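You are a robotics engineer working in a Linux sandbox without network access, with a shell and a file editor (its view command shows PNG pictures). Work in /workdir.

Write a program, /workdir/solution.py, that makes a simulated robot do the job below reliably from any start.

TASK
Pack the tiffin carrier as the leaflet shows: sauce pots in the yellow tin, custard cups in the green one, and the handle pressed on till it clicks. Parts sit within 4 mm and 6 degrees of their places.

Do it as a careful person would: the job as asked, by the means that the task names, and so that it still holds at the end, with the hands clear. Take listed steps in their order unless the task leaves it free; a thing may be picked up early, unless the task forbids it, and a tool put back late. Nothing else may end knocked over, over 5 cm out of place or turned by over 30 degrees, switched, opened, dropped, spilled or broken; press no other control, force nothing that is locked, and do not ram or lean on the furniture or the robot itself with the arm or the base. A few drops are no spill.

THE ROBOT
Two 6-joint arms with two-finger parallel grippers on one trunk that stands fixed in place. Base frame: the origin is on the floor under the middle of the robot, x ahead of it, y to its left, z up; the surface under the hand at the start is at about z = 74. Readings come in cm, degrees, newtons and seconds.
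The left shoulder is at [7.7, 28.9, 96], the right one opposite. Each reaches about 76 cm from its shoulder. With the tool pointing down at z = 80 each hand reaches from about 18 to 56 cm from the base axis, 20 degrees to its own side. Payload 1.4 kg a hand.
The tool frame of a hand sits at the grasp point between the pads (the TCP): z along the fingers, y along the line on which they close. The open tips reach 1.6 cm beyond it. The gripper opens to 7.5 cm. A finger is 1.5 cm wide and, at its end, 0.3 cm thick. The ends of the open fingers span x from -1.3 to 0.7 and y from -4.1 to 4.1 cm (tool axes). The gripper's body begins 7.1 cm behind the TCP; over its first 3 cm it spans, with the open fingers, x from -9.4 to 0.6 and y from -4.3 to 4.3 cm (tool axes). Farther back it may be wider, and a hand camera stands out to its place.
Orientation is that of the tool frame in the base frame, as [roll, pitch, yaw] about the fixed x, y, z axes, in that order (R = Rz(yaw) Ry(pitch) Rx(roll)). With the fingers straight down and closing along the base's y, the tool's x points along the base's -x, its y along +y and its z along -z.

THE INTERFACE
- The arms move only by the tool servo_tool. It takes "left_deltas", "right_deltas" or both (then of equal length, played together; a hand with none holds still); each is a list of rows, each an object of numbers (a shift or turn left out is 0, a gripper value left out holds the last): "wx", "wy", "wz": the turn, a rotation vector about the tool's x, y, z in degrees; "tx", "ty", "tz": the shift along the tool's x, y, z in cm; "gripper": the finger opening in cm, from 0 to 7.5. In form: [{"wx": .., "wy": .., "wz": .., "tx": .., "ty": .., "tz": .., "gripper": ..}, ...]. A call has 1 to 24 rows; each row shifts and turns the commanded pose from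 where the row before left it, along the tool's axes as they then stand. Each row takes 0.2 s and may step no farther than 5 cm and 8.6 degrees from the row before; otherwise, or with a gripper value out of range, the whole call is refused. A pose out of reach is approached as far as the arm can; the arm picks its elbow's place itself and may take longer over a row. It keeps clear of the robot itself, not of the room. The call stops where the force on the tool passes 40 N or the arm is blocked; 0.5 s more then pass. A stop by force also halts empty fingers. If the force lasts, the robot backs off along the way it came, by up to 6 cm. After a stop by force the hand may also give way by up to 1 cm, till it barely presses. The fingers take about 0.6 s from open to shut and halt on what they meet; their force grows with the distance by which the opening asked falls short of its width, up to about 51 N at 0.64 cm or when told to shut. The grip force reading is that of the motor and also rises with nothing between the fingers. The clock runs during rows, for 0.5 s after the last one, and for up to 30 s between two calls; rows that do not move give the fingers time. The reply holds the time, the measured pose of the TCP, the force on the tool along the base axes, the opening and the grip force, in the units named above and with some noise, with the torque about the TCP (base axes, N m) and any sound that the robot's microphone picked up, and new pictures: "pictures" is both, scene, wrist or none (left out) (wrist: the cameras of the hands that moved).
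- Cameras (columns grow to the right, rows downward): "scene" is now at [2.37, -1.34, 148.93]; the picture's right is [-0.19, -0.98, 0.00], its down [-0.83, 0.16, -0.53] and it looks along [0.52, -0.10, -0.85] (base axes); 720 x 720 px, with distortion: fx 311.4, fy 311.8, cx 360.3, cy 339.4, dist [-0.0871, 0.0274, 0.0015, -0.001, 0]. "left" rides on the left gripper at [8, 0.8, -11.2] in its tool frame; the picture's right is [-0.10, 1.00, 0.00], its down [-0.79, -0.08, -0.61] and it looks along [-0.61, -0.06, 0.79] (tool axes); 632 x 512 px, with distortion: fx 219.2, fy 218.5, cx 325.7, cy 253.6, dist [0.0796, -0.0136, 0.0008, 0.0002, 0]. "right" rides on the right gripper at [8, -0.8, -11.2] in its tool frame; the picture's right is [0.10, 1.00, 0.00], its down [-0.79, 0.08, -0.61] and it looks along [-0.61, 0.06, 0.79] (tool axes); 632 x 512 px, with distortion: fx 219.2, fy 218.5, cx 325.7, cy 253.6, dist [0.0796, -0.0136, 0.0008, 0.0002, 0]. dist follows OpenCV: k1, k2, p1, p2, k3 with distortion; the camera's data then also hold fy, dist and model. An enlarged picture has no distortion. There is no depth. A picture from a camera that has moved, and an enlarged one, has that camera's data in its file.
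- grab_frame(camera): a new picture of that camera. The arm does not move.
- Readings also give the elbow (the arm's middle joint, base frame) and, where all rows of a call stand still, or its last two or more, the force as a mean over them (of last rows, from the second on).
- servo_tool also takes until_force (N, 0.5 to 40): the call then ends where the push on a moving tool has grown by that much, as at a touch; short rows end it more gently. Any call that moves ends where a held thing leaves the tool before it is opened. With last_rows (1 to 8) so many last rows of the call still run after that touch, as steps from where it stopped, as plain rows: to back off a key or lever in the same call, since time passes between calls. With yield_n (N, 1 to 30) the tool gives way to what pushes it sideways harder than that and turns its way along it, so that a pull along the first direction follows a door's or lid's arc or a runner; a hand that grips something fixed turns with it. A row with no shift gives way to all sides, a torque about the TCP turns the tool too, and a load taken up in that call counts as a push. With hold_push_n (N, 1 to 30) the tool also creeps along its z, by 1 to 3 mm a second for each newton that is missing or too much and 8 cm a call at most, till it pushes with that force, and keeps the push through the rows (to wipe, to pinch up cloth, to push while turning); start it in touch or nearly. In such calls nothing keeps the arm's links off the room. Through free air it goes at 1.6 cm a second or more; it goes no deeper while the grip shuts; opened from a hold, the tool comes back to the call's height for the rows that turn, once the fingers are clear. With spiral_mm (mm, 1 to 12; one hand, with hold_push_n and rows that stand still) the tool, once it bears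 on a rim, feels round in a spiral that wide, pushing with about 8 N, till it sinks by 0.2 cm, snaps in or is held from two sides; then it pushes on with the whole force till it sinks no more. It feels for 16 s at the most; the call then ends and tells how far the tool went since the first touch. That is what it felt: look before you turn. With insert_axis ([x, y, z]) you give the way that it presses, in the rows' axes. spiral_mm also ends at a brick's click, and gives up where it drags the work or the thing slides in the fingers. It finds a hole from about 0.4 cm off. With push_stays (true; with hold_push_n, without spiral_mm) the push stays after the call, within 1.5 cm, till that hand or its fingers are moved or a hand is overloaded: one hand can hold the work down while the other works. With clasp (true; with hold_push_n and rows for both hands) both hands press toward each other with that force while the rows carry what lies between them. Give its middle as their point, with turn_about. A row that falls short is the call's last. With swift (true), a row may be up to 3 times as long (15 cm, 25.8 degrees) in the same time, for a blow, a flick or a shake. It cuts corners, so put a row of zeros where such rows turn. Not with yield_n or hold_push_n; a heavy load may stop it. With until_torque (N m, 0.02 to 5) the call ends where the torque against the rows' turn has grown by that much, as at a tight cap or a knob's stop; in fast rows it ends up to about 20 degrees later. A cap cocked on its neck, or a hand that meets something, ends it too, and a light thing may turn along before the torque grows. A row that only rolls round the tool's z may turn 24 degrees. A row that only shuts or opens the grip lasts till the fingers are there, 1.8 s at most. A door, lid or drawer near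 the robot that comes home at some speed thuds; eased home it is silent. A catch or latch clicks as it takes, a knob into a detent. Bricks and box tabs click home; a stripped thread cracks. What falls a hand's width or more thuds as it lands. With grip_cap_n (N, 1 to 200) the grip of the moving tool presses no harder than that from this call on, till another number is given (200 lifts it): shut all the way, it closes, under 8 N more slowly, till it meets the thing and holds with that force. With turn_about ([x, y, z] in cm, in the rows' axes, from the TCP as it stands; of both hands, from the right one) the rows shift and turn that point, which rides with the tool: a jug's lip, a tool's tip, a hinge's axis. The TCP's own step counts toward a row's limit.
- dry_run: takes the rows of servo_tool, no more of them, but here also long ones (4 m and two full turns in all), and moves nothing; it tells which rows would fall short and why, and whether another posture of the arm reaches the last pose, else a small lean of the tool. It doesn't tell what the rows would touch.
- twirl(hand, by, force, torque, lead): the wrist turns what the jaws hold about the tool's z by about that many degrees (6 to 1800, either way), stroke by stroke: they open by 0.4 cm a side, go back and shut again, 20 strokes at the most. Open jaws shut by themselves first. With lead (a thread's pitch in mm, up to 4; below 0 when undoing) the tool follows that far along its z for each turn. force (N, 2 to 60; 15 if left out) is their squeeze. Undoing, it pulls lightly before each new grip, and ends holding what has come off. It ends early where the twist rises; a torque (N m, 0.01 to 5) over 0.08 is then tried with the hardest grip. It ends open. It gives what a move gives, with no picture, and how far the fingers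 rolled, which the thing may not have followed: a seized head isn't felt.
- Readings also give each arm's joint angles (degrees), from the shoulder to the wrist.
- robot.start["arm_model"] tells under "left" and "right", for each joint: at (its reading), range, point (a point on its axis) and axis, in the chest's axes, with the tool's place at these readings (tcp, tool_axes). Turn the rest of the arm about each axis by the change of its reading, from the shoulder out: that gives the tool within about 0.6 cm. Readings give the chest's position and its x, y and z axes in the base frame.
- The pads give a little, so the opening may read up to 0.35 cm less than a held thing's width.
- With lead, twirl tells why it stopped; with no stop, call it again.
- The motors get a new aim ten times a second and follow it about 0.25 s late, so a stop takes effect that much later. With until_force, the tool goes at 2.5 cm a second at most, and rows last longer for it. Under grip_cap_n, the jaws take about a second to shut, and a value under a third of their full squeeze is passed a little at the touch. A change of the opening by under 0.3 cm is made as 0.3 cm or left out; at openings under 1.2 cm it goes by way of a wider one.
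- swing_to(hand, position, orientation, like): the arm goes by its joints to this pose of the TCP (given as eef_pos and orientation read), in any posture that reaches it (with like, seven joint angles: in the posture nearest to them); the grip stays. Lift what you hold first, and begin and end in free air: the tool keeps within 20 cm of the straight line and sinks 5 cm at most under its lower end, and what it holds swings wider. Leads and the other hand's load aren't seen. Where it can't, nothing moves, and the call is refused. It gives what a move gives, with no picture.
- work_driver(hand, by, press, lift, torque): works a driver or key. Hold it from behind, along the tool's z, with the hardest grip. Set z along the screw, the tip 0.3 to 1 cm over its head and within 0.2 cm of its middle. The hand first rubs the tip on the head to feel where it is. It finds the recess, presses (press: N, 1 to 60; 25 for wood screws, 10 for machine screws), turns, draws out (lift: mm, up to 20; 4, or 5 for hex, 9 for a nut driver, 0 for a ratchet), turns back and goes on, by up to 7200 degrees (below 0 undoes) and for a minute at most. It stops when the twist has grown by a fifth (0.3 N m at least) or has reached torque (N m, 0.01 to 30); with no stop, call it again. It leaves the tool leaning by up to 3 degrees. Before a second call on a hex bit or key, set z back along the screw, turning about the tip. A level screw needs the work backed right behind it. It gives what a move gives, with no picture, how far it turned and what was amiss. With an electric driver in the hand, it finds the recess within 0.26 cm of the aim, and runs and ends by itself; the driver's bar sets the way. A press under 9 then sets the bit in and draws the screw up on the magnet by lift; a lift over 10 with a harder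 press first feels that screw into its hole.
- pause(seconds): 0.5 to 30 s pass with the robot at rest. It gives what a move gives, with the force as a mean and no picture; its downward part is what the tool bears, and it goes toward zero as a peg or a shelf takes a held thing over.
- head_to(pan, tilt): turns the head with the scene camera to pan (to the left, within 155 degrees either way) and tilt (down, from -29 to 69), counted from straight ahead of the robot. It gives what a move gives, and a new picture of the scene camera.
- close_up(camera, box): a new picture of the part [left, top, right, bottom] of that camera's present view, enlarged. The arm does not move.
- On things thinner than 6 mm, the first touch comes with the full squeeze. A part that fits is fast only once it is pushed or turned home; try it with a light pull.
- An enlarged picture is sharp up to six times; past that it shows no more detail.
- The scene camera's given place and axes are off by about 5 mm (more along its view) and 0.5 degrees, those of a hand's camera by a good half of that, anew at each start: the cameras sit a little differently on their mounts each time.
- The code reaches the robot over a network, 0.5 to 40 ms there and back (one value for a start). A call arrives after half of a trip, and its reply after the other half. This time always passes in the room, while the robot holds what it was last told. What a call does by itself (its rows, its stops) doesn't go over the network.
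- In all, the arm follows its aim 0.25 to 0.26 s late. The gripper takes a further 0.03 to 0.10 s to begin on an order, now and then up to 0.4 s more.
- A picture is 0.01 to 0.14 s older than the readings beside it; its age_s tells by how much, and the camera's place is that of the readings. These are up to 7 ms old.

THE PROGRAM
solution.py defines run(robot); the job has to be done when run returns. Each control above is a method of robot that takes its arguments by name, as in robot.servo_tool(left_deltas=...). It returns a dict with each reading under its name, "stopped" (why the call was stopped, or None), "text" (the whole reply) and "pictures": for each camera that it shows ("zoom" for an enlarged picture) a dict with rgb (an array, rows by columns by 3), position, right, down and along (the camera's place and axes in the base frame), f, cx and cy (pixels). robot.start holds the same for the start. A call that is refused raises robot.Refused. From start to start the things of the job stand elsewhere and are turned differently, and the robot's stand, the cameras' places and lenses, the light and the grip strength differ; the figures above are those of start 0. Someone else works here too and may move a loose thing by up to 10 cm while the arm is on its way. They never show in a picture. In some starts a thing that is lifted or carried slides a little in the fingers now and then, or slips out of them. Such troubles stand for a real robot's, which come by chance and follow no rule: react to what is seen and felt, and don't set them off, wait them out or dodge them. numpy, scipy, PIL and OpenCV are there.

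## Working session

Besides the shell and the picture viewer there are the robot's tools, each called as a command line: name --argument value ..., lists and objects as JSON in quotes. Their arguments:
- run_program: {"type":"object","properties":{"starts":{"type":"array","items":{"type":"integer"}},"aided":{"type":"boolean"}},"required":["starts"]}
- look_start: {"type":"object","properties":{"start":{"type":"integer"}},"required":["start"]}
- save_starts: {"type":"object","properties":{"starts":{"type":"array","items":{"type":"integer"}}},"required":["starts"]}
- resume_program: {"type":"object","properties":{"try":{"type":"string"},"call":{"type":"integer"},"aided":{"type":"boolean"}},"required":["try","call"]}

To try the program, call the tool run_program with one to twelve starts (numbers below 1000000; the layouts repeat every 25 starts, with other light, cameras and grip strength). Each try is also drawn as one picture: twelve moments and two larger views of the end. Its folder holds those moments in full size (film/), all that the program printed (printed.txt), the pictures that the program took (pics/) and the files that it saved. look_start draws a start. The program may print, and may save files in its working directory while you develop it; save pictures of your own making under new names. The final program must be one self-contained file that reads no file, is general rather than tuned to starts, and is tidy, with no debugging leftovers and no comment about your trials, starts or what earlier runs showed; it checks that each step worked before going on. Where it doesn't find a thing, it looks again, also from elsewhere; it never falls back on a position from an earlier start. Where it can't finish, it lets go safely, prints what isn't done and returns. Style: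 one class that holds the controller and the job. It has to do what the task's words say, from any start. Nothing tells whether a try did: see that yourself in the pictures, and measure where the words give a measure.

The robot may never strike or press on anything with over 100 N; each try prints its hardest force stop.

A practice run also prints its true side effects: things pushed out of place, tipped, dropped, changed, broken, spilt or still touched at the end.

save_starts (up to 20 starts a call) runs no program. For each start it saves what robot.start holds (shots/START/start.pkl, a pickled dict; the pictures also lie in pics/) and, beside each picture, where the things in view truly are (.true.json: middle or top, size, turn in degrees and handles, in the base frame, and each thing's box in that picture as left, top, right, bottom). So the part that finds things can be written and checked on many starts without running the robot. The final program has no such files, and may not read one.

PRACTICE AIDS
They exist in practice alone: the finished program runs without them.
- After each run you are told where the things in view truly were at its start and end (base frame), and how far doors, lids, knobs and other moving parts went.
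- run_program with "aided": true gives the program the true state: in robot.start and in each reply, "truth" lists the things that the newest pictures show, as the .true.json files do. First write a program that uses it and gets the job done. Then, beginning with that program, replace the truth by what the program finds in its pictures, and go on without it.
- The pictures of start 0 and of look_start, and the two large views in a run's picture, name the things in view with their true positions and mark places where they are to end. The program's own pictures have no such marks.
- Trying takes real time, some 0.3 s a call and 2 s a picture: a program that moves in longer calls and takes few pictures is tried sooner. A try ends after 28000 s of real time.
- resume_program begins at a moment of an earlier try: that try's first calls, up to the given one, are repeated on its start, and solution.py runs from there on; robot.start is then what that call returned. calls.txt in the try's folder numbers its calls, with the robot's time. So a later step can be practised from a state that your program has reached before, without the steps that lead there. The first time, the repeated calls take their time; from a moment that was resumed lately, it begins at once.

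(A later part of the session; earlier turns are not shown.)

```bash
cd /workdir; cat src/5_seeing.py
```

```text
    # ------------------------------------------------------------ looking

    def close_up(self, camera, box):
        return self.robot.close_up(camera=camera, box=[int(edge) for edge in box])["pictures"]["zoom"]

    def camera_pose(self, camera):
        if camera in SIDE:
            return self.tool(camera) @ self.arms[camera]["mount"]
        return self.levelling @ picture_pose(self.lenses["scene"])

    def view(self, camera, points, margin):
        """A close-up that shows these world points and a margin around them."""
        lens, place = self.lenses[camera], self.camera_pose(camera)
        seen = apply(inv(place), points)
        size = np.array(lens["rgb"].shape[1::-1])
        uv = np.clip(pixels(lens, np.c_[np.clip(seen[:, :2] / seen[:, 2:], -1.4, 1.4), np.ones(len(seen))]), 0, size)
        span = uv.max(0) - uv.min(0) + 2 * margin * lens["f"] / np.median(seen[:, 2])
        half = size * np.clip((span / size).max(), 1 / 4 if camera in SIDE else 1 / 6, 0.95) / 2
        middle = np.clip((uv.min(0) + uv.max(0)) / 2, half, size - half)
        return view_of(self.close_up(camera, np.r_[middle - half, middle + half]), camera, place)

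    def table_view(self):
        """The whole table as the scene camera sees it."""
        corners = [[x, y, self.table + z] for x, z in ((19, 0), (74, 8), (55, 22)) for y in (-68, -10, 52)]
        uv = pixels(self.lenses["scene"], apply(inv(self.camera_pose("scene")), np.array(corners)))
        size = self.lenses["scene"]["rgb"].shape[1]
        low, high = np.maximum(uv.min(0), 0), np.minimum(uv.max(0), size - 1)
        side = int(high[1] - low[1])
        lefts = np.linspace(low[0], high[0] - side, math.ceil((high[0] - low[0]) / side))
        pictures = [self.close_up("scene", [left, low[1], left + side, low[1] + side]) for left in lefts]
        return view_of(stitch(pictures), "scene", self.camera_pose("scene"))

    def blockers(self, name):
        """Whatever may hide the named thing."""
        found = [(self.body(hand, self.reply[hand + "_opening"]), self.tool(hand)) for hand in SIDE]
        found += [(self.shapes["link"], link) for hand in SIDE for link in link_poses(hand, self.read_joints(hand))]
        found += [(self.model(other), place) for other, place in self.standing(name)]
        if self.held and self.held["name"] != name:
            found.append((self.model(self.held["name"]), self.held_pose()))
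        return found

    def exposure(self, hand, tool, name, place):
        """The share of a part's upper half that a hand's camera, at a tool pose, sees past the other things."""
        model, eye = self.model(name), (tool @ self.arms[hand]["mount"])[:3, 3]
        points = apply(place, model["cloud"][::len(model["cloud"]) // 24])
        points = points[points[:, 2] > apply(place, model["centre"])[2]]
        return np.mean(unhidden(eye, points, [(self.model(other), there) for other, there in self.standing(name)]))

    def held_pose(self):
        return self.tool(self.held["hand"]) @ self.held["hold"]

    def match(self, view, name, guess, spread, radius, tries=20):
        """The best fit of a thing within a radius of a guess: pose, quality and information."""
        return best_fit(view, self.model(name), guess, spread, radius, self.blockers(name), tries)

    def calibrate_camera(self, hand):
        """Finds how a hand's camera sits on its mount, from the outline of the fingers."""
        arm = self.arms[hand]
        for opening in (4.0, 6.0, 2.5):
            self.set_opening(hand, opening)
            fingers = finger_outline(self.reply[hand + "_opening"])
            view = view_of(self.close_up(hand, [205, 175, 445, 369]), hand, arm["mount"])
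            start = slide(view, fingers, np.eye(4), 0.8)
            place, quality, _ = fit(view, fingers, np.eye(4), [0.3] * 3 + [0.2] * 3, start=start)
            if quality > 0.5:
                arm["mount"] = inv(place) @ arm["mount"]
                return

    def learn(self, hand, miss, information, point):
        """Updates a hand's joint errors from how far off it was seen to be at a world point (a Kalman step)."""
        arm, q = self.arms[hand], self.read_joints(hand)
        if arm["seen at"] is not None:
            moved = norm(q - arm["seen at"])
            drift = min(moved, 0.15) + min(0.012 * moved, 0.8)
            arm["covariance"] = arm["covariance"] + np.diag([drift] * 6 + [drift / 6] * 3) ** 2
        arm["seen at"] = q
        jacobian = np.c_[self.jacobian(hand, apply(inv(self.tool(hand)), point)), np.eye(6, 3)]
        floor = np.diag([0.04] * 3 + [0.3] * 3) ** 2
        information = np.linalg.solve(np.eye(6) + information / 6 @ floor, information / 6)
        arm["covariance"] = inv(inv(arm["covariance"]) + jacobian.T @ information @ jacobian)
        arm["error"] = arm["error"] + arm["covariance"] @ jacobian.T @ information @ miss

    def sight(self, hand, name, radius, view=None):
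        """Finds a standing thing with a hand's camera and learns from it where the hand truly is."""
        model, place = self.model(name), self.places[name]
        view = view or self.view(hand, apply(place, model["cloud"]), radius)
        seen, quality, information = self.match(view, name, place, [radius] * 3 + [2 * radius] * 3, radius)
        miss = change(seen, place, model["centre"])
        if quality < 0.5 or norm(miss[:3]) > 1.5 * radius:
            return False
        self.learn(hand, miss, information, apply(place, model["centre"]))
        return True

    def check_hold(self):
        """Measures how the held part lies in the fingers; the old measure stands unless a new one fits better."""
        hand, name = self.held["hand"], self.held["name"]
        if self.exposure(hand, self.tool(hand), name, self.held_pose()) < 0.5:
            return
        view = self.view(hand, apply(self.held_pose(), self.model(name)["cloud"]), 2.0)
        seen, quality = self.held_pose(), 0.0
        if self.held["measured"]:
            quality = fit(view, self.model(name), seen, [0.003] * 3 + [0.03] * 3, self.blockers(name), (3, 3))[1]
        for enough, spread, radius in ((0.75, [0.7] * 3 + [5] * 3, 1.2), (0.6, [1.5] * 3 + [12] * 3, 2.5)):
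            if quality < enough:
                slid = self.match(view, name, self.held_pose(), spread, radius)
                seen, quality = slid[:2] if slid[1] > quality + 0.08 else (seen, quality)
        if quality < 0.42:
            raise RuntimeError(f"the {name} does not lie in the fingers as it should")
        self.held.update(hold=inv(self.tool(hand)) @ seen, measured=True)

    def sight_held(self, view):
        """Finds the held part in a scene view and learns from it where the hand truly is."""
        name, expected = self.held["name"], self.held_pose()
        centre = self.model(name)["centre"]
        seen, quality, information = self.match(view, name, expected, [0.7] * 3 + [2] * 3, 1.2)
        if quality > 0.55:
            self.learn(self.held["hand"], change(expected, seen, centre), information, apply(expected, centre))
        return quality > 0.55

    # ------------------------------------------------------------ surveying the table

    def on_plane(self, view, point, height):
        """Where the ray from the view's camera through a point meets a height above the table."""
        eye = view["camera"][:3, 3]
        return eye + (point - eye) * (self.table + height - eye[2]) / (point[..., 2:] - eye[2])

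    def top_view(self, view):
        """The view laid out on the table's plane, with each pixel's colour against the table's."""
        grid = np.stack(np.meshgrid(np.arange(16, 82, CELL), np.arange(-80, 62, CELL), [self.table],
                                    indexing="ij"), -1)[:, :, 0]
        uv = pixels(view, apply(inv(view["camera"]), grid))
        shown = ((uv > 0) & (uv < view["image"].shape[1::-1])).all(-1)
        image = sample(view["image"], uv)
        middle = shown & (abs(grid[..., 0] - 46) < 16) & (abs(grid[..., 1] + 5) < 50)
        wood = np.median(image[middle if middle.any() else shown], axis=0)
        return {"grid": grid, "image": image, "wood": wood, "tint": self.tint(image, wood), "shown": shown}

    @staticmethod
    def tint(rgb, wood):
        """Red over green, green over blue and brightness, as logarithms and against the table's."""
        ratio = np.log((rgb + 8) / (wood + 8))
        return np.stack([ratio[..., 0] - ratio[..., 1], ratio[..., 1] - ratio[..., 2], ratio.mean(-1)], -1)

    def unexplained(self, view, top):
        """The pixels of a top view that show none of the known things."""
        free = top["shown"].astype(np.uint8)
        for name, place in self.standing("peg board"):
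            for piece in self.model(name)["pieces"]:
                cells = (self.on_plane(view, apply(place, piece), 0) - top["grid"][0, 0])[:, 1::-1] / CELL
                hull = cv2.convexHull(np.round(cells).astype(np.int32))
                cv2.fillConvexPoly(free, hull, 0)
                cv2.polylines(free, [hull], True, 0, 7)
        return free > 0

    def looks_like(self, view, top, name, place):
        """Whether the colour of a large round thing at a pose is that of the named one."""
        if name == "frame" and self.packed:
            return True
        points = apply(place, hoops(5.52, (2, 3, 4)) if name in TINS else hoops(4, [1.0 if name == "lid" else 0.56]))
        points = points[in_sight(view, points, [(self.model(name), place)] + self.blockers(name))]
        if len(points) < 5:
            return False
        rgb = sample(view["image"], pixels(view, apply(inv(view["camera"]), points))[None])[0]
        red, yellow, bright = np.median(self.tint(rgb, top["wood"]), axis=0)
        if name not in TINS:
            return red < -0.1 and bright > 0.2
        return name == ("yellow tin" if yellow > 0.27 and red > -0.3 else "green tin" if yellow > -0.12 else "blue tin")

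    def resting_fit(self, view, name, guess, tries):
        """Fits a thing that stands on the table."""
        guess, spread = shift([*guess[:2, 3], self.table]) @ turn(Z, yaw(guess)), [1, 1, 0.05, 0.1, 0.1, 10]
        return self.match(view, name, guess, spread, 1.0, tries)[:2]

    def find_large(self, view, top, names):
        """Looks for the frame, the tins or the lid among the circles of their size in the top view."""
        tops = {"rice tin": 4.9, "tin": 4.9, "lid": 0.87}
        tops["frame"] = max([0.55] + [place[2, 3] + tops[KIND[name]] for name, place in self.packed.items()
                                      if KIND[name] in tops])
        free = cv2.dilate(self.unexplained(view, top).astype(np.uint8), np.ones((15, 15), np.uint8))
        for cell in peaks(circle_score(top["image"], 5.53 / CELL) * free, 5.53 / CELL, 7):
            found = []
            for name in (name for name in names if name not in self.places):
                model, height = self.model(name), tops[KIND[name]]
                guess = shift(self.on_plane(view, top["grid"][cell], height) - Z * height)
                if name != "lid":
                    guess = max((guess @ turn(Z, angle) for angle in range(0, 360 if self.packed else 180, 4)),
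                                key=lambda place: agreement(view, model, place))
                place, quality = self.resting_fit(view, name, guess, 1)
                if quality > 0.62 and self.looks_like(view, top, name, place):
                    found.append((quality, name, place))
            if found:
                _, name, place = max(found, key=lambda entry: entry[0])
                self.places[name] = place

    def find_small(self, view, top, name):
        """Looks by its colour for a pot or cup, which may stand either way up or lie on its side."""
        red, bright = top["tint"][..., 0], top["tint"][..., 2]
        colour = red > 0.15 if KIND[name] == "pot" else (red < -0.1) & (bright > 0.2) & ~self.wide_pale(view, top)
        colour = np.float32(colour & self.unexplained(view, top) & self.on_table(top))
        score = cv2.GaussianBlur(colour, (0, 0), 8) - cv2.GaussianBlur(colour, (0, 0), 24)
        ways = [(0, 0), (0, 180)] + list(itertools.product(range(0, 360, 20), ON_ITS_SIDE[KIND[name]]))
        for cell in (cell for cell in peaks(score, 3 / CELL, 5) if score[cell] > 0.2):
            spot = self.on_plane(view, top["grid"][cell], 1.5) - 1.5 * Z
            near, least = self.view(view["name"], spot + hoops(3, (0, 3)), 1.5), 0.58
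            for heading, tilt in ways:
                guess = resting(self.model(name), spot, heading, tilt)
                place, quality, _ = self.match(near, name, guess, [1, 1, 0.05, 1, 1, 10], 1.0, 2 if tilt else 8)
                if quality - 0.05 * bool(tilt) > least:
                    self.places[name], least = place, quality - 0.05 * bool(tilt)
                if least > 0.8:
                    break
            if name in self.places:
                return

    @staticmethod
    def templates(evidence, top, strokes, width, angles):
        """The likeliest poses on the table's plane of a figure, drawn in strokes of a width, in the evidence."""
        evidence, scores = cv2.resize(evidence.astype(np.float32), None, fx=0.5, fy=0.5), []
        for angle in angles:
            figure = np.zeros((81, 81), np.float32)
            for stroke in strokes:
                cells = apply(turn(Z, angle), np.c_[stroke, np.zeros(len(stroke))])[:, 1::-1] / 0.3 + 40
                cv2.polylines(figure, [np.round(cells).astype(np.int32)], False, 1, round(width / 0.3))
            figure = cv2.GaussianBlur(figure, (0, 0), 1) - cv2.GaussianBlur(figure, (0, 0), 3 + width)
            scores.append(cv2.filter2D(evidence, -1, figure, borderType=cv2.BORDER_CONSTANT))
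        best = np.argmax(scores, axis=0)
        return [shift(top["grid"][2 * row, 2 * column]) @ turn(Z, angles[best[row, column]])
                for row, column in peaks(np.max(scores, axis=0), 20, 4)]

    def on_table(self, top):
        return (top["grid"][..., :2] > self.table_edge + 0.5).all(-1) & (top["grid"][..., 1] < LEFTMOST)

    def find_handle(self, view, top):
        """Looks for the handle by its bright metal, lying on its side or standing."""
        pale, bright = (cv2.morphologyEx(channel, cv2.MORPH_TOPHAT, np.ones((15, 15), np.uint8))
                        for channel in (-top["tint"][..., 0], top["tint"][..., 2]))
        metal = np.clip(pale - 0.05, 0, 0.2) * np.clip(bright - 0.1, 0, 0.5) * (top["tint"][..., 0] < -0.1)
        metal *= self.unexplained(view, top) & self.on_table(top) & ~self.wide_pale(view, top)
        strokes = [[(-7.7, 0), (7.7, 0)]] + [[(6.8 * s, 0), (6.8 * s, 1.3)] for s in (-1, 1)]
        strokes += [[(5.7 * s, 0), (5.7 * s, -2.8), (4.3 * s, -3.3)] for s in (-1, 1)]
        model, blockers, best = self.model("handle"), self.blockers("handle"), (None, 0.5)
        for spot in self.templates(metal, top, strokes, 0.6, range(0, 360, 5)):
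            for flip, roll, height in ((0, 90, 1.0), (0, 90, 1.8), (180, 90, 1.4), (0, 0, 2.0)):
                bar = pose(spot[:3, :3], self.on_plane(view, spot[:3, 3], height + 0.4) - 0.4 * Z)
                guess = bar @ turn(Z, flip) @ turn(X, roll) @ shift(-1.5 * Z)
                found = fit(view, model, guess, [1, 1, 0.5, 5, 5, 8], blockers, start=slide(view, model, guess, 1.2, blockers))
                best = max(best, found[:2], key=lambda entry: entry[1])
        if best[0] is not None:
            self.places["handle"] = self.lying_fit(view, best[0])[0]

    def lying_fit(self, view, guess):
        """Fits the handle, which may lean on other things but cannot reach below the table."""
        model = self.model("handle")
        place, quality, _ = self.match(view, "handle", guess, [1, 1, 0.3, 5, 5, 8], 1.0, 8)
        points = apply(place, model["cloud"])
        lowest = points[points[:, 2].argmin()]
        return shift(self.on_plane(view, lowest, max(lowest[2] - self.table, 0)) - lowest) @ place, quality

    def find_board(self, view, top):
        """Looks for the peg board, which is yellower and lighter than the table."""
        evidence = np.clip(top["tint"][..., 1] + 0.4 * top["tint"][..., 2], -0.1, 0.4) * (top["tint"][..., 0] > -0.15)
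        evidence *= self.unexplained(view, top) & self.on_table(top)
        found = [self.resting_fit(view, "peg board", pose(spot[:3, :3], self.on_plane(view, spot[:3, 3], 1) - Z), 4)
                 for spot in self.templates(evidence, top, [[(-6.5, 0), (6.5, 0)]], 4.5, range(0, 180, 5))]
        place, quality = max(found, key=lambda entry: entry[1])
        if quality > 0.62:
            self.places["peg board"] = place

    def wide_pale(self, view, top):
        """The pixels of wide pale surfaces that are none of the parts: the leaflet, the floor and the walls."""
        pale = (top["tint"][..., 0] < -0.15) & (top["tint"][..., 2] > 0.35) & self.unexplained(view, top)
        pale = cv2.morphologyEx(pale.astype(np.uint8), cv2.MORPH_CLOSE, np.ones((5, 5), np.uint8))
        _, labels, stats, _ = cv2.connectedComponentsWithStats(pale)
        return cv2.dilate(((stats[labels, cv2.CC_STAT_AREA] > 2500) & (labels > 0)).astype(np.uint8), np.ones((5, 5))) > 0

    def find_room(self, view, top):
        """Finds the table's near and right edges, and the foot of the leaflet that stands behind the parts."""
        xs, ys = top["grid"][:, 0, 0], top["grid"][0, :, 1]
        inside = np.min([place[:2, 3] - 2 for _, place in self.standing()] + [[33, -52]], axis=0)
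        profiles = np.median(top["tint"][:, abs(ys + 10) < 55], axis=1), np.median(top["tint"][xs > 32], axis=0)
        for axis, (along, tint) in enumerate(zip((xs[:-6], ys[:-6]), profiles)):
            step = abs(tint[:-6] - tint[6:]) @ [2, 2, 1]
            self.table_edge[axis] = along[(step > 0.25) & (along < inside[axis])].max(initial=along[0])
        pale = self.wide_pale(view, top) & (top["grid"][..., 0] > 55) & self.on_table(top)
        feet = np.array([top["grid"][pale[:, column].argmax(), column] for column in range(0, pale.shape[1], 7)
                         if pale[:, column].any()]).reshape(-1, 3)
        self.backdrop = np.vstack([feet + [0.3 * z, 0, z] for z in np.arange(0, 26, 1.5)])

    def level(self):
        """Takes the tilt out of the scene camera's pose and finds the table's height, from the standing parts."""
        found = []
        for name in ("frame", *TINS):
            if name in self.places:
                view = self.view("scene", apply(self.places[name], self.model(name)["cloud"]), 1.0)
                place, quality, _ = self.match(view, name, self.places[name], [1.5] * 3 + [1] * 3, 1.0)
                if quality > 0.7:
                    found.append(place)
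        if len(found) > 1:
            up = unit(np.median([place[:3, 2] for place in found], axis=0))
            eye = self.camera_pose("scene")[:3, 3]
            self.levelling = shift(eye) @ turn(np.cross(up, Z), math.degrees(1)) @ shift(-eye)
            self.table = np.median([(self.levelling @ place)[2, 3] for place in found])

    def detect(self, view):
        """Looks in a view for the things whose places are not known."""
        top = self.top_view(view)
        large = [name for name in self.missing() if name in ("frame", *TINS, "lid")]
        if large:
            self.find_large(view, top, large)
        if not len(self.backdrop):
            self.find_room(view, top)
        for name in self.missing():
            if KIND[name] in HOLDER:
                self.find_small(view, top, name)
        if "handle" in self.missing():
            self.find_handle(view, top)
        if "peg board" in self.missing():
            self.find_board(view, top)

    def missing(self):
        return [name for name in KIND if name not in self.places and name not in self.packed]
```

```bash
cd /workdir; cat src/6_planning.py
```

```text
    # ------------------------------------------------------------ choosing grasps and places

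    def slots(self, name):
        """The poses, against the frame, where a part belongs."""
        if name == "lid":
            return [shift([*self.packed["green tin"][:2, 3], SEATS[name]])]
        if name in SEATS:
            return [shift(Z * SEATS[name])]
        slots = [self.packed[HOLDER[KIND[name]]] @ shift([s * SLOT_X, 0, TIN_FLOOR]) for s in (-1, 1)]
        others = [*self.packed.values(), *(inv(self.places["frame"]) @ place for _, place in self.standing(name))]
        return [slot for slot in slots if all(norm((slot - other)[:3, 3]) > 1.5 for other in others)]

    def stances(self, name, spot, tilt):
        """The poses in which a part may be left on a spot of the table, tipped by so much; the handle lies flat."""
        if name == "handle":
            lying = shift(0.9 * Z) @ turn(X, 88) @ shift(-2.9 * Z)
            return [shift(spot) @ turn(Z, angle) @ lying for angle in range(0, 360, 45)]
        if KIND[name] in HOLDER and tilt:
            return [resting(self.model(name), spot, angle, tilt) for angle in range(0, 360, 30 if tilt < 150 else 360)]
        step = 30 if len(self.model(name)["turns"]) == 2 else 180
        return [shift(spot) @ turn(Z, angle) for angle in range(0, 180, step)]

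    def at_frame(self, name, place):
        """Whether a part at this pose is on, in or over the frame."""
        return name != "frame" and "frame" in self.places and norm((place - self.places["frame"])[:2, 3]) < 5.0

    def rise(self, name, place):
        """How far a part has to go straight up from a place before it is free."""
        if not self.at_frame(name, place):
            return 1.5 if name == "frame" else 3.0
        top = ROD_TOP
        if KIND[name] in HOLDER:
            top = max([0] + [self.packed[tin][2, 3] + TIN_RIM for tin in TINS if tin in self.packed])
        return max(1.5, self.table + top + 1.2 - place[2, 3])

    def depth(self, name, place, tool, back):
        """How far a tool has to draw back along a direction before its fingertips are clear of a part."""
        return max(0, (apply(place, self.model(name)["cloud"]) @ back).max() - apply(tool, 1.6 * Z) @ back)

    def strain(self, hand, tool):
        """A cost that grows as a pose takes the arm near its limits."""
        q = self.joints(hand, tool)
        if q is None:
            return math.inf
        slack, room = np.minimum(q - JOINT_MIN, JOINT_MAX - q), self.own_gap(hand, q)
        if slack.min() < 2.5 or room < 0.8:
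            return math.inf
        twist = ((q[4] - 90) / 60) ** 2 + (q[5] / 170) ** 2
        limits = 2 * (np.maximum(1 - slack / [10, 10, 35, 12, 25, 16], 0) ** 2).sum()
        return limits + twist + (max(STRETCHED - q[2], 0) / 8) ** 2 + max(2.5 - room, 0) ** 2

    def access(self, hand, name, place, grasp, cloud):
        """How to get at a part at a place with a grasp: cost, the fingers' opening and the direction to draw back."""
        tool, rise = place @ grasp["tool"], self.rise(name, place)
        best, least_gap = {"cost": math.inf}, (-0.1 if self.held or self.at_frame(name, place) else 0.25) - self.daring
        if tool[2, 2] > -0.3 or KIND[name] in HOLDER and abs(tool[2, 1]) > 0.3:
            return best
        strain = max(self.strain(hand, shift(Z * z) @ tool) for z in (-0.5, 0, rise))
        if strain == math.inf:
            return best
        strain += 8 * max(0.6 - self.exposure(hand, tool, name, place), 0)
        if self.held:
            strain += abs(self.joints(hand, tool) - self.read_joints(hand))[4:].sum() / 150
        own = apply(place, self.model(name)["cloud"])
        for play, penalty in ((grasp["play"], 0), (grasp["play"] / 2, 5 if self.held else 0.8)):
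            body = self.body(hand, grasp["width"] + 2 * play)
            floor, wall = self.room_gaps(body, tool)
            if floor < least_gap - 0.1 or wall < 1 or penalty + strain > best["cost"]:
                break
            lifted = min(gap(body, shift(Z * z) @ tool, cloud) for z in np.linspace(0, rise, 2 + int(rise / 2.5)))
            for back in (Z, -tool[:3, 2]) if lifted > least_gap else ():
                way = [shift(back * d) @ tool for d in np.linspace(0, self.depth(name, place, tool, back) + 2.5, 4)]
                tight = min(lifted, *(gap(body, step, cloud) for step in way[1:]))
                if tight > least_gap and min(gap(body, step, own) for step in way[:-1]) > min(least_gap, 0.1):
                    cost = (max(strain, self.strain(hand, way[-1])) + 2 * max(1.8 - tight, 0) ** 2
                            + 8 * max(0.5 - tight, 0) + 4 * max(0.5 - floor, 0) + penalty + grasp["cost"] / 2)
                    if cost < best["cost"]:
                        best = {"cost": cost, "place": place, "opening": grasp["width"] + 2 * play, "back": back}
        return best

    def options(self, hand, name, places, grasp_list):
        """For each grasp that works at one of the places, by its index, the best access."""
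        found, cloud = {}, self.cloud(name)
        for index, grasp in grasp_list.items():
            best = min((self.access(hand, name, place @ turn(Z, angle), grasp, cloud)
                        for place in places for angle in self.model(name)["turns"]), key=lambda entry: entry["cost"])
            if best["cost"] < math.inf:
                found[index] = best
        return found

    def free_spots(self, name, preference):
        """Points of the table where a part has room, with their costs, the cheapest first."""
        others = self.cloud(name)
        others = others[others[:, 2] < self.table + 8, :2]
        radius = norm(self.model(name)["cloud"][:, :2], axis=1).max()
        spots = []
        for x, y in itertools.product(np.arange(self.table_edge[0] + radius + 4, 56, 2), np.arange(-46, 30, 2.0)):
            room = norm(others - [x, y], axis=1).min() - radius
            if room > 0.5:
                spots.append((preference(np.array([x, y, self.table])) + max(5 - room, 0) ** 2 / 6, x, y))
        return [(cost, np.array([x, y, self.table])) for cost, x, y in sorted(spots)]

    def plan(self, name, goals):
        """The cheapest way to bring a part to one of the goals: hand, grasp, how it is taken, and where it is left.

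        Where no one grasp serves both ends well, the part is first left on a free spot of the table.
        """
        tilt = tipped(self.places[name]) if KIND[name] in HOLDER else 0
        grasp_list = dict(enumerate((righting_grasps if tilt or tipped(goals[0]) else grasps)(KIND[name])))
        taking = {hand: self.options(hand, name, [self.places[name]], grasp_list) for hand in SIDE}
        leaving = {hand: self.options(hand, name, goals, grasp_list) for hand in SIDE}

        def cheapest(first, second):
            return min(((first[hand][index]["cost"] + second[hand][index]["cost"]
                         + self.attempts.count((name, hand, index)), hand, index) for hand in SIDE
                        for index in first[hand] if index in second[hand]), default=(math.inf, None, None))

        least, hand, index = cheapest(taking, leaving)
        best = hand, index, goals
        ends = sum(min((way["cost"] for hand in SIDE for way in found[hand].values()), default=math.inf)
                   for found in (taking, leaving))
        if least > ends + REGRASP_COST + 1:
            spots = self.free_spots(name, lambda spot: sum(max(norm((spot - shoulder(hand))[:2]) - 42, 0) ** 2 / 80
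                                                           for hand in SIDE if taking[hand] or hand == "right"))
            for spot_cost, place in ((cost, place) for cost, spot in spots[:40:4] for place in self.stances(name, spot, tilt)):
                if ends + spot_cost + REGRASP_COST + 0.5 > least:
                    break
                there = {hand: self.options(hand, name, [place], {index: grasp_list[index] for index in grasp_list
                                                                  if index in taking[hand] or index in leaving[hand]})
                         for hand in SIDE}
                cost, hand, index = cheapest(taking, there)
                cost += cheapest(there, leaving)[0] + spot_cost + REGRASP_COST
                if cost < least:
                    least, best = cost, (hand, index, [place])
        if least == math.inf:
            self.daring = min(self.daring + 0.2, 0.4)
            raise RuntimeError(f"no grasp brings the {name} to its place")
        hand, index, goals = best
        self.attempts.append((name, hand, index))
        return hand, grasp_list[index], taking[hand][index], goals

    def righting_goals(self, name):
        """Poses on free spots in which a tipped pot or cup is one step nearer to upright."""
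        here = self.places[name]
        spots = self.free_spots(name, lambda spot: norm(spot - here[:3, 3]) / 12 + min(
            abs(norm((spot - shoulder(hand))[:2]) - 38) for hand in SIDE) / 4)
        tilt = max(lean(here) - RIGHTING_STEP, 0)
        return [place for _, spot in spots[:20:4] for place in self.stances(name, spot, tilt)]

    def pressing_grasp(self):
        """The hand, grasp and access with which a push down on the resting handle bends the wrist least."""
        place, cloud, found = self.places["handle"], self.cloud("handle"), []
        for hand, roll, tilt, angle in itertools.product(SIDE, range(-15, 16, 5), (0, 8, 15), (0, 180)):
            grasp = handle_grasp(roll, tilt)
            way = self.access(hand, "handle", place @ turn(Z, angle), grasp, cloud)
            if way["cost"] < math.inf:
                levers = self.jacobian(hand, np.zeros(3), self.joints(hand, way["place"] @ grasp["tool"]))[2, 3:]
                found.append((way["cost"] + 20 * norm(levers) + self.attempts.count(("press", hand)), hand, grasp, way))
        if not found:
            raise RuntimeError("no hand reaches the handle from above")
        _, hand, grasp, way = min(found, key=lambda entry: entry[0])
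        self.attempts.append(("press", hand))
        return hand, grasp, way

    def awkwardness(self, frame):
        """How badly a pose of the frame suits the right arm, which wants it at mid reach with the rods abreast."""
        x, y = (frame[:3, 3] - shoulder("right"))[:2]
        azimuth = math.degrees(math.atan2(y, x))
        askew = (yaw(frame) - azimuth) % 180 - 90
        return ((math.hypot(x, y) - 43) / 3.5) ** 2 + (askew / 16) ** 2 + ((azimuth - 28) / 30) ** 2

    def frame_goals(self):
        """Better poses for the frame, the best first; none if it stands well enough."""
        here, others = self.places["frame"], self.cloud("frame")
        body = body_of([drum(5.5, 0, 6)] + [drum(1.1, 0, 6, s * ROD_X) for s in (-1, 1)])
        found = []
        for azimuth, reach, askew in itertools.product(range(-10, 60, 2), np.arange(39, 48, 1.0), (-12, -6, 0, 6, 12)):
            spot = shoulder("right") + apply(turn(Z, azimuth), reach * X)
            place = shift([*spot[:2], self.table]) @ turn(Z, azimuth + 90 + askew)
            room = gap(body, place, others)
            if room > 1.2 and spot[0] > self.table_edge[0] + 8:
                found.append((self.awkwardness(place) + (3 - room) ** 2 + norm((place - here)[:2, 3]) / 12, place))
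        found.sort(key=lambda entry: entry[0])
        return [place for cost, place in found[:60:6] if cost + 1.0 < self.awkwardness(here)]
```

```bash
cd /workdir; cat src/7_job.py
```

```text
    # ------------------------------------------------------------ handling the parts

    def look_poses(self, hand, point, heights):
        """Clear tool poses from which a hand's camera sees a point of the table."""
        way, cloud = point - shoulder(hand), self.cloud()
        heading = math.degrees(math.atan2(way[1], way[0]))
        for tilt, height in itertools.product((5, 20, 35), heights):
            tool = shift(point) @ pinch(0, 0, 0, heading, tilt) @ shift(-height * Z)
            body = self.body(hand, self.arms[hand]["opening"])
            if self.strain(hand, tool) < 1.2 and min(gap(body, tool, cloud), *self.room_gaps(body, tool)) >= 3:
                yield tool

    def meet(self, hand):
        """Before a hand's first grasp, learns its errors from a look at a large part, from a safe height."""
        if self.arms[hand]["seen at"] is not None:
            return
        self.calibrate_camera(hand)
        large = [(norm(place[:3, 3] - shoulder(hand)) + 15 * (name not in TINS), name)
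                 for name, place in self.standing() if name in (*TINS, "frame", "lid")]
        for _, name in sorted(large):
            tool = next(self.look_poses(hand, self.places[name][:3, 3], (15, 20, 26)), None)
            if tool is not None:
                self.travel(hand, tool, 3.0)
                if self.sight(hand, name, 4.0):
                    return
        raise RuntimeError(f"the {hand} hand's camera finds none of the parts")

    def search(self, name):
        """Looks with the hands' cameras for a thing that the scene camera does not see, first behind the frame."""
        spots = [np.array([x, y, self.table]) for x in (56, 34) for y in (-22, 2, -46, 26)]
        if "frame" in self.places:
            spots.insert(0, self.places["frame"][:3, 3] + 11 * X)
        for spot in spots:
            hand = "left" if spot[1] > 0 else "right"
            tool = next(self.look_poses(hand, spot, (26, 21, 16)), None)
            if tool is None:
                continue
            self.park("right" if hand == "left" else "left")
            self.meet(hand)
            self.travel(hand, tool, 3.0)
            self.detect(self.view(hand, spot + hoops(14, [0]), 1.0))
            if name in self.places:
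                self.park(hand)
                return
        raise RuntimeError(f"the {name} is nowhere to be seen")

    def reach_for(self, hand, name, tool, way):
        """Puts the open fingers around a part, guided by the hand's camera."""
        back = way["back"]
        clear = self.depth(name, way["place"], tool, back)
        self.set_opening(hand, way["opening"])
        self.travel(hand, shift(back * (clear + 2.5)) @ tool)
        inside = self.at_frame(name, way["place"]) or self.exposure(hand, tool, name, way["place"]) < 0.5
        for distance, radius in ((clear + 0.5, 1.5), (0.4, 0.8)):
            if not (self.sight(hand, name, radius) or inside and self.sight(hand, "frame", radius)):
                if not inside:
                    del self.places[name]
                raise RuntimeError(f"the {name} is not where it was")
            if radius > 1:
                self.settle(hand, shift(back * distance) @ tool, 0.25)
            else:
                self.go_straight(hand, shift(back * distance) @ tool, 0.6)
        self.sight(hand, name, 0.8)
        self.settle(hand, tool, 0.2)
        if norm(change(self.tool(hand), tool)[:3]) > 0.7:
            raise RuntimeError(f"the fingers do not come to rest around the {name}")

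    def take(self, hand, name, grasp, way):
        """Grips a part, lifts it free and measures how it lies in the fingers."""
        place = way["place"]
        self.reach_for(hand, name, place @ grasp["tool"], way)
        self.sounds = ""
        self.held = {"hand": hand, "name": name, "grasp": grasp, "hold": inv(self.tool(hand)) @ place, "measured": False}
        del self.places[name]
        self.servo(hand, [{"gripper": 0}, {}, {}], grip_cap_n=grasp["force"])
        self.arms[hand]["opening"] = self.reply[hand + "_opening"]
        self.go_straight(hand, shift(Z * self.rise(name, place)) @ self.tool(hand), 0.5)
        self.check_hold()

    def frame_view(self):
        points = apply(self.places["frame"], self.model("frame")["cloud"])
        if self.held:
            points = np.vstack([points, apply(self.held_pose(), self.model(self.held["name"])["cloud"])])
        return self.view("scene", points, 1.5)

    def refit_frame(self, view):
        place, quality = self.resting_fit(view, "frame", self.places["frame"], 8)
        if quality > 0.5:
            self.places["frame"] = place
        return quality > 0.5

    def locate(self):
        """Measures the held part against the frame with two cameras; returns whether the hand's one saw the frame."""
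        hand, scene = self.held["hand"], self.frame_view()
        found = self.refit_frame(scene)
        self.check_hold()
        sighted = self.sight(hand, "frame", 0.8) or found and self.sight(hand, "frame", 2.0)
        if not (sighted or found):
            raise RuntimeError("the frame is not where it was")
        self.sight_held(scene)
        return sighted

    def misses(self, slot):
        """The ways from both ends of the held part to where they are at a pose against the frame."""
        ends = np.outer((-0.8, 0.8), self.model(self.held["name"])["size"] * X)
        return apply(self.places["frame"] @ slot, ends) - apply(self.held_pose(), ends)

    def align(self, slot, tolerance):
        """Brings the held part to a pose against the frame."""
        hand, name = self.held["hand"], self.held["name"]
        for attempt in range(8):
            sure = self.locate() or name not in SEATS
            tool = self.places["frame"] @ slot @ inv(self.held["hold"])
            if gap(self.body(hand, self.arms[hand]["opening"]), tool, self.cloud()) < -0.2:
                raise RuntimeError(f"the {name} has slid too far in the fingers")
            if sure and norm(self.misses(slot) * [1, 1, 0.5], axis=1).max() < tolerance * (1 + attempt / 6):
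                return
            self.settle(hand, tool, 0.7 * tolerance)
        raise RuntimeError(f"the {name} does not come into line with its place")

    def sink(self, goal):
        """Lowers the held part to a pose, and on by as much as friction has held the arm back."""
        hand = self.held["hand"]
        self.go_straight(hand, goal @ inv(self.held["hold"]), 0.4)
        short = (self.held_pose() - goal)[2, 3]
        if short > 0.25:
            self.go_straight(hand, shift(-short * Z) @ self.tool(hand), 0.4)

    def thread(self, slot):
        """Starts a held tin or the handle on the rods' tips; where it catches, lifts it and aims anew."""
        hand, name = self.held["hand"], self.held["name"]
        height = ROD_TOP + 0.4 - LUG_BOTTOM * (name in TINS) - slot[2, 3]
        started = shift(Z * max(height - 2, 0.1)) @ slot
        for _ in range(3):
            self.align(shift(Z * height) @ slot, 0.12)
            self.sink(self.places["frame"] @ started)
            self.locate()
            misses = self.misses(started)
            if norm(misses[:, :2], axis=1).max() < 0.55 and misses[:, 2].min() > -0.75:
                return
            self.go_straight(hand, shift(Z * (2.5 + misses[:, 2].max())) @ self.tool(hand), 0.5)
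        raise RuntimeError(f"the {name} does not go onto the rods")

    def let_go(self, way):
        """Opens the fingers and draws them back."""
        hand, name, place = self.held["hand"], self.held["name"], self.held_pose()
        self.places[name], self.held = place, None
        self.set_opening(hand, way["opening"])
        tool = self.tool(hand)
        self.go_straight(hand, shift(way["back"] * (self.depth(name, place, tool, way["back"]) + 2)) @ tool, 0.6)

    def leave(self, goals):
        """Sets the held part down at one of the goals, lets go and draws back."""
        hand, name = self.held["hand"], self.held["name"]
        grasp = dict(self.held["grasp"], tool=inv(self.held["hold"]))
        way = self.options(hand, name, goals, {0: grasp}).get(0)
        if way is None:
            raise RuntimeError(f"the {name} lies too askew in the fingers to be put in its place")
        goal = way["place"]
        rise = self.rise(name, goal)
        self.travel(hand, shift(Z * rise) @ goal @ grasp["tool"], 1.2 if name == "frame" else 2.5)
        if self.at_frame(name, goal):
            slot = inv(self.places["frame"]) @ goal
            self.align(shift(Z * rise) @ slot, 0.35)
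            if name in (*TINS, "handle"):
                self.thread(slot)
            else:
                self.align(shift(Z * (0.9 if name == "lid" else 0.15)) @ slot, 0.12)
            if name in (*TINS, "lid"):
                self.sink(self.places["frame"] @ slot)
            self.daring = 0.0
        else:
            with contextlib.suppress(RuntimeError):
                self.check_hold()
            self.settle(hand, shift(Z * 0.8) @ goal @ inv(self.held["hold"]), 0.25)
            self.sink(goal)
        self.let_go(way)

    def carry(self, name, goals):
        """Moves a part to one of the goals or, on its way there, to a free spot."""
        hand, grasp, way, goals = self.plan(name, goals)
        self.meet(hand)
        self.take(hand, name, grasp, way)
        self.leave(goals)

    def put_aside(self):
        """Sets the held part down on the nearest free spot of the table."""
        hand, name, here = self.held["hand"], self.held["name"], self.held_pose()
        if self.at_frame(name, here):
            self.go_straight(hand, shift(Z * self.rise(name, here)) @ self.tool(hand), 0.6)
        try:
            self.check_hold()
        except RuntimeError:
            if self.reply[hand + "_opening"] < 0.4 * self.held["grasp"]["width"]:
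                self.held = None
                return
        spots = self.free_spots(name, lambda spot: norm(spot - here[:3, 3]) / 8)
        goals = [place for _, spot in spots[:24:4] for place in self.stances(name, spot, tipped(here))]
        if name == "handle" and abs(self.held["hold"][2, 2]) > 0.7:
            goals = [shift(spot) @ turn(Z, angle) for _, spot in spots[:24:4] for angle in range(0, 180, 30)]
        self.leave(goals)

    def set_down(self):
        """The last resort for a held part: lowers it until it touches what is under it, and lets go."""
        hand, grasp = self.held["hand"], self.held["grasp"]
        height = apply(self.held_pose(), self.model(self.held["name"])["cloud"])[:, 2].min() - self.table
        with contextlib.suppress(RuntimeError):
            self.go_straight(hand, shift(-height * Z) @ self.tool(hand), 0.5, until_force=12)
        if self.held:
            self.let_go({"opening": grasp["width"] + 2 * grasp["play"], "back": Z})

    def press(self):
        """Grips the resting handle from above and presses it down, harder and harder, until it clicks."""
        self.unbook("handle")
        hand, grasp, way = self.pressing_grasp()
        self.meet(hand)
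        self.reach_for(hand, "handle", way["place"] @ grasp["tool"], way)
        self.servo(hand, [{"gripper": 0}, {}, {}], grip_cap_n=grasp["force"])
        start, rest = self.tool(hand), self.arms[hand]["aim"]
        jacobian = self.jacobian(hand, apply(inv(start) @ way["place"], Z * GRIP_Z))
        try:
            for force in np.arange(4, 31, 3):
                drift = change(start, self.tool(hand))[:2]
                if self.clicked() or norm(drift) > 1.0:
                    break
                push = np.degrees(jacobian[:3].T @ np.r_[-4 * drift, -force]) / STIFFNESS
                self.aim(hand, np.linspace(self.arms[hand]["aim"], rest + push, 4)[1:])
        finally:
            self.aim(hand, np.linspace(self.arms[hand]["aim"], rest, 7)[1:])
            self.set_opening(hand, way["opening"] + 1)
            self.go_straight(hand, shift(4 * way["back"]) @ self.tool(hand), 0.6)
        if not self.clicked():
            raise RuntimeError("the handle did not click")

    def clicked(self):
        return "snap" in self.sounds or "click" in self.sounds

    def clear_hands(self):
        for way_down in (self.put_aside, self.put_aside, self.set_down):
            if self.held:
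                self.attempt(way_down)
        for hand in SIDE:
            self.park(hand)

    # ------------------------------------------------------------ the job

    def survey(self):
        """Brings the places of all things up to date; one that shows nowhere else is taken to be hidden."""
        for name, place in self.standing():
            if self.at_frame(name, place):
                self.book(name, inv(self.places["frame"]) @ place)
        view, hidden_places = self.table_view(), {}
        for name, place in self.standing():
            if KIND[name] in HOLDER and lean(place) > 8:
                del self.places[name]
                continue
            found, quality = self.lying_fit(view, place) if name == "handle" else self.resting_fit(view, name, place, 4)
            if quality > 0.55:
                self.places[name] = found
                continue
            del self.places[name]
            if name != "frame" or quality > 0.3:
                hidden_places[name] = place
        self.detect(view)
        self.places = {**hidden_places, **self.places}

    def find_in_frame(self, view, name):
        """Looks for a part in and around the places where it belongs, and books it as it lies; returns its slot."""
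        frame, slots = self.places["frame"], self.slots(name)
        for spread, radius, enough in (([0.5, 0.5, 0.04, 3, 3, 5], 1.0, 0.53), ([1.5] * 3 + [12] * 3, 2.5, 0.6)):
            place, quality, _ = max((self.match(view, name, frame @ slot, spread, radius) for slot in slots),
                                    key=lambda found: found[1])
            if quality > enough and self.at_frame(name, place):
                self.book(name, inv(frame) @ place)
                return min(slots, key=lambda slot: norm((self.packed[name] - slot)[:3, 3]))
        return None

    def verify(self, view, name):
        """Measures how a part sits in the frame; one that sits badly no longer counts as packed."""
        self.unbook(name)
        self.refit_frame(view)
        slot = self.find_in_frame(view, name)
        if slot is None:
            del self.places[name]
            raise RuntimeError(f"the {name} is not in the carrier")
        found, tries = self.packed[name], [attempt[0] for attempt in self.attempts]
        offset = change(slot, found, self.model(name)["centre"])[:3]
        strict = name not in SEATS and tries[-1] == name and tries.count(name) <= 3
        fits = norm(offset) < (0.28 if strict else 0.36) and lean(found) < (2 if name in (*TINS, "lid") else 4)
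        if fits or name == "handle" and self.clicked():
            if name in TINS:
                self.book(name, shift(np.clip(offset, -LUG_PLAY, LUG_PLAY) * [1, 1, 0]) @ slot)
            else:
                self.book(name, shift(slot[:3, 3] + offset * [1, 1, 0]) @ turn(Z, yaw(found)))
        else:
            self.unbook(name)

    def inspect(self):
        """Checks the uppermost parts in the frame, and whether a lost part has fallen into it."""
        view = self.frame_view()
        for name in self.undone()[:1]:
            if name in self.missing() and any(attempt[0] == name for attempt in self.attempts):
                self.find_in_frame(view, name)
        top = STEPS[max([-1] + [STEPS.index(name) for name in self.packed])]
        for name in [name for name in self.packed if name == top or KIND[name] == KIND[top] in HOLDER]:
            self.verify(view, name)

    def prepare(self):
        """Takes both arms out of the way and finds the table."""
        self.reply = self.robot.head_to(pan=-12, tilt=58)
        self.lenses["scene"] = self.reply["pictures"]["scene"]
        for hand in SIDE:
            top = self.raised(hand, self.tool(hand), max(0.0, self.table + 27 - self.tool(hand)[2, 3]))
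            up = self.line(hand, self.tool(hand), top, 2.0)
            self.follow(hand, up + self.sweep(hand, top, self.tool(hand, PARKED)))
        self.survey()
        self.level()
        self.places = {}

    def undone(self):
        steps = [name for name in STEPS if name not in self.packed]
        return steps or ([] if self.clicked() else ["the handle's click"])

    def advance(self):
        """Looks at how things stand and does the next thing that is to be done."""
        self.clear_hands()
        self.survey()
        if "frame" not in self.places:
            self.search("frame")
        self.inspect()
        if "handle" in self.packed:
            if not self.clicked():
                self.press()
            return
        name = self.undone()[0]
        if name not in self.places:
            self.search(name)
        goals = [] if self.packed or self.at_frame(name, self.places[name]) else self.frame_goals()
        if goals:
            self.carry("frame", goals[:1])
        elif KIND[name] in HOLDER and tipped(self.places[name]):
            self.carry(name, self.righting_goals(name))
        else:
            self.carry(name, [self.places["frame"] @ slot for slot in self.slots(name)])

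    def attempt(self, step):
        """Whether a step went through."""
        try:
            step()
            return True
        except (RuntimeError, self.robot.Refused) as trouble:
            self.report(trouble)
            return False

    def run(self):
        troubles = 0 if self.attempt(self.prepare) or self.attempt(self.prepare) else math.inf
        for _ in range(60):
            if not self.undone() or troubles > 12:
                break
            troubles += not self.attempt(self.advance)
        self.attempt(self.clear_hands)
        print("Not done: " + ", ".join(self.undone()) if self.undone() else "The tiffin carrier is packed.")

    def report(self, trouble):
        print(f"Trying anew: {trouble}")


def run(robot):
    TiffinPacker(robot).run()
```

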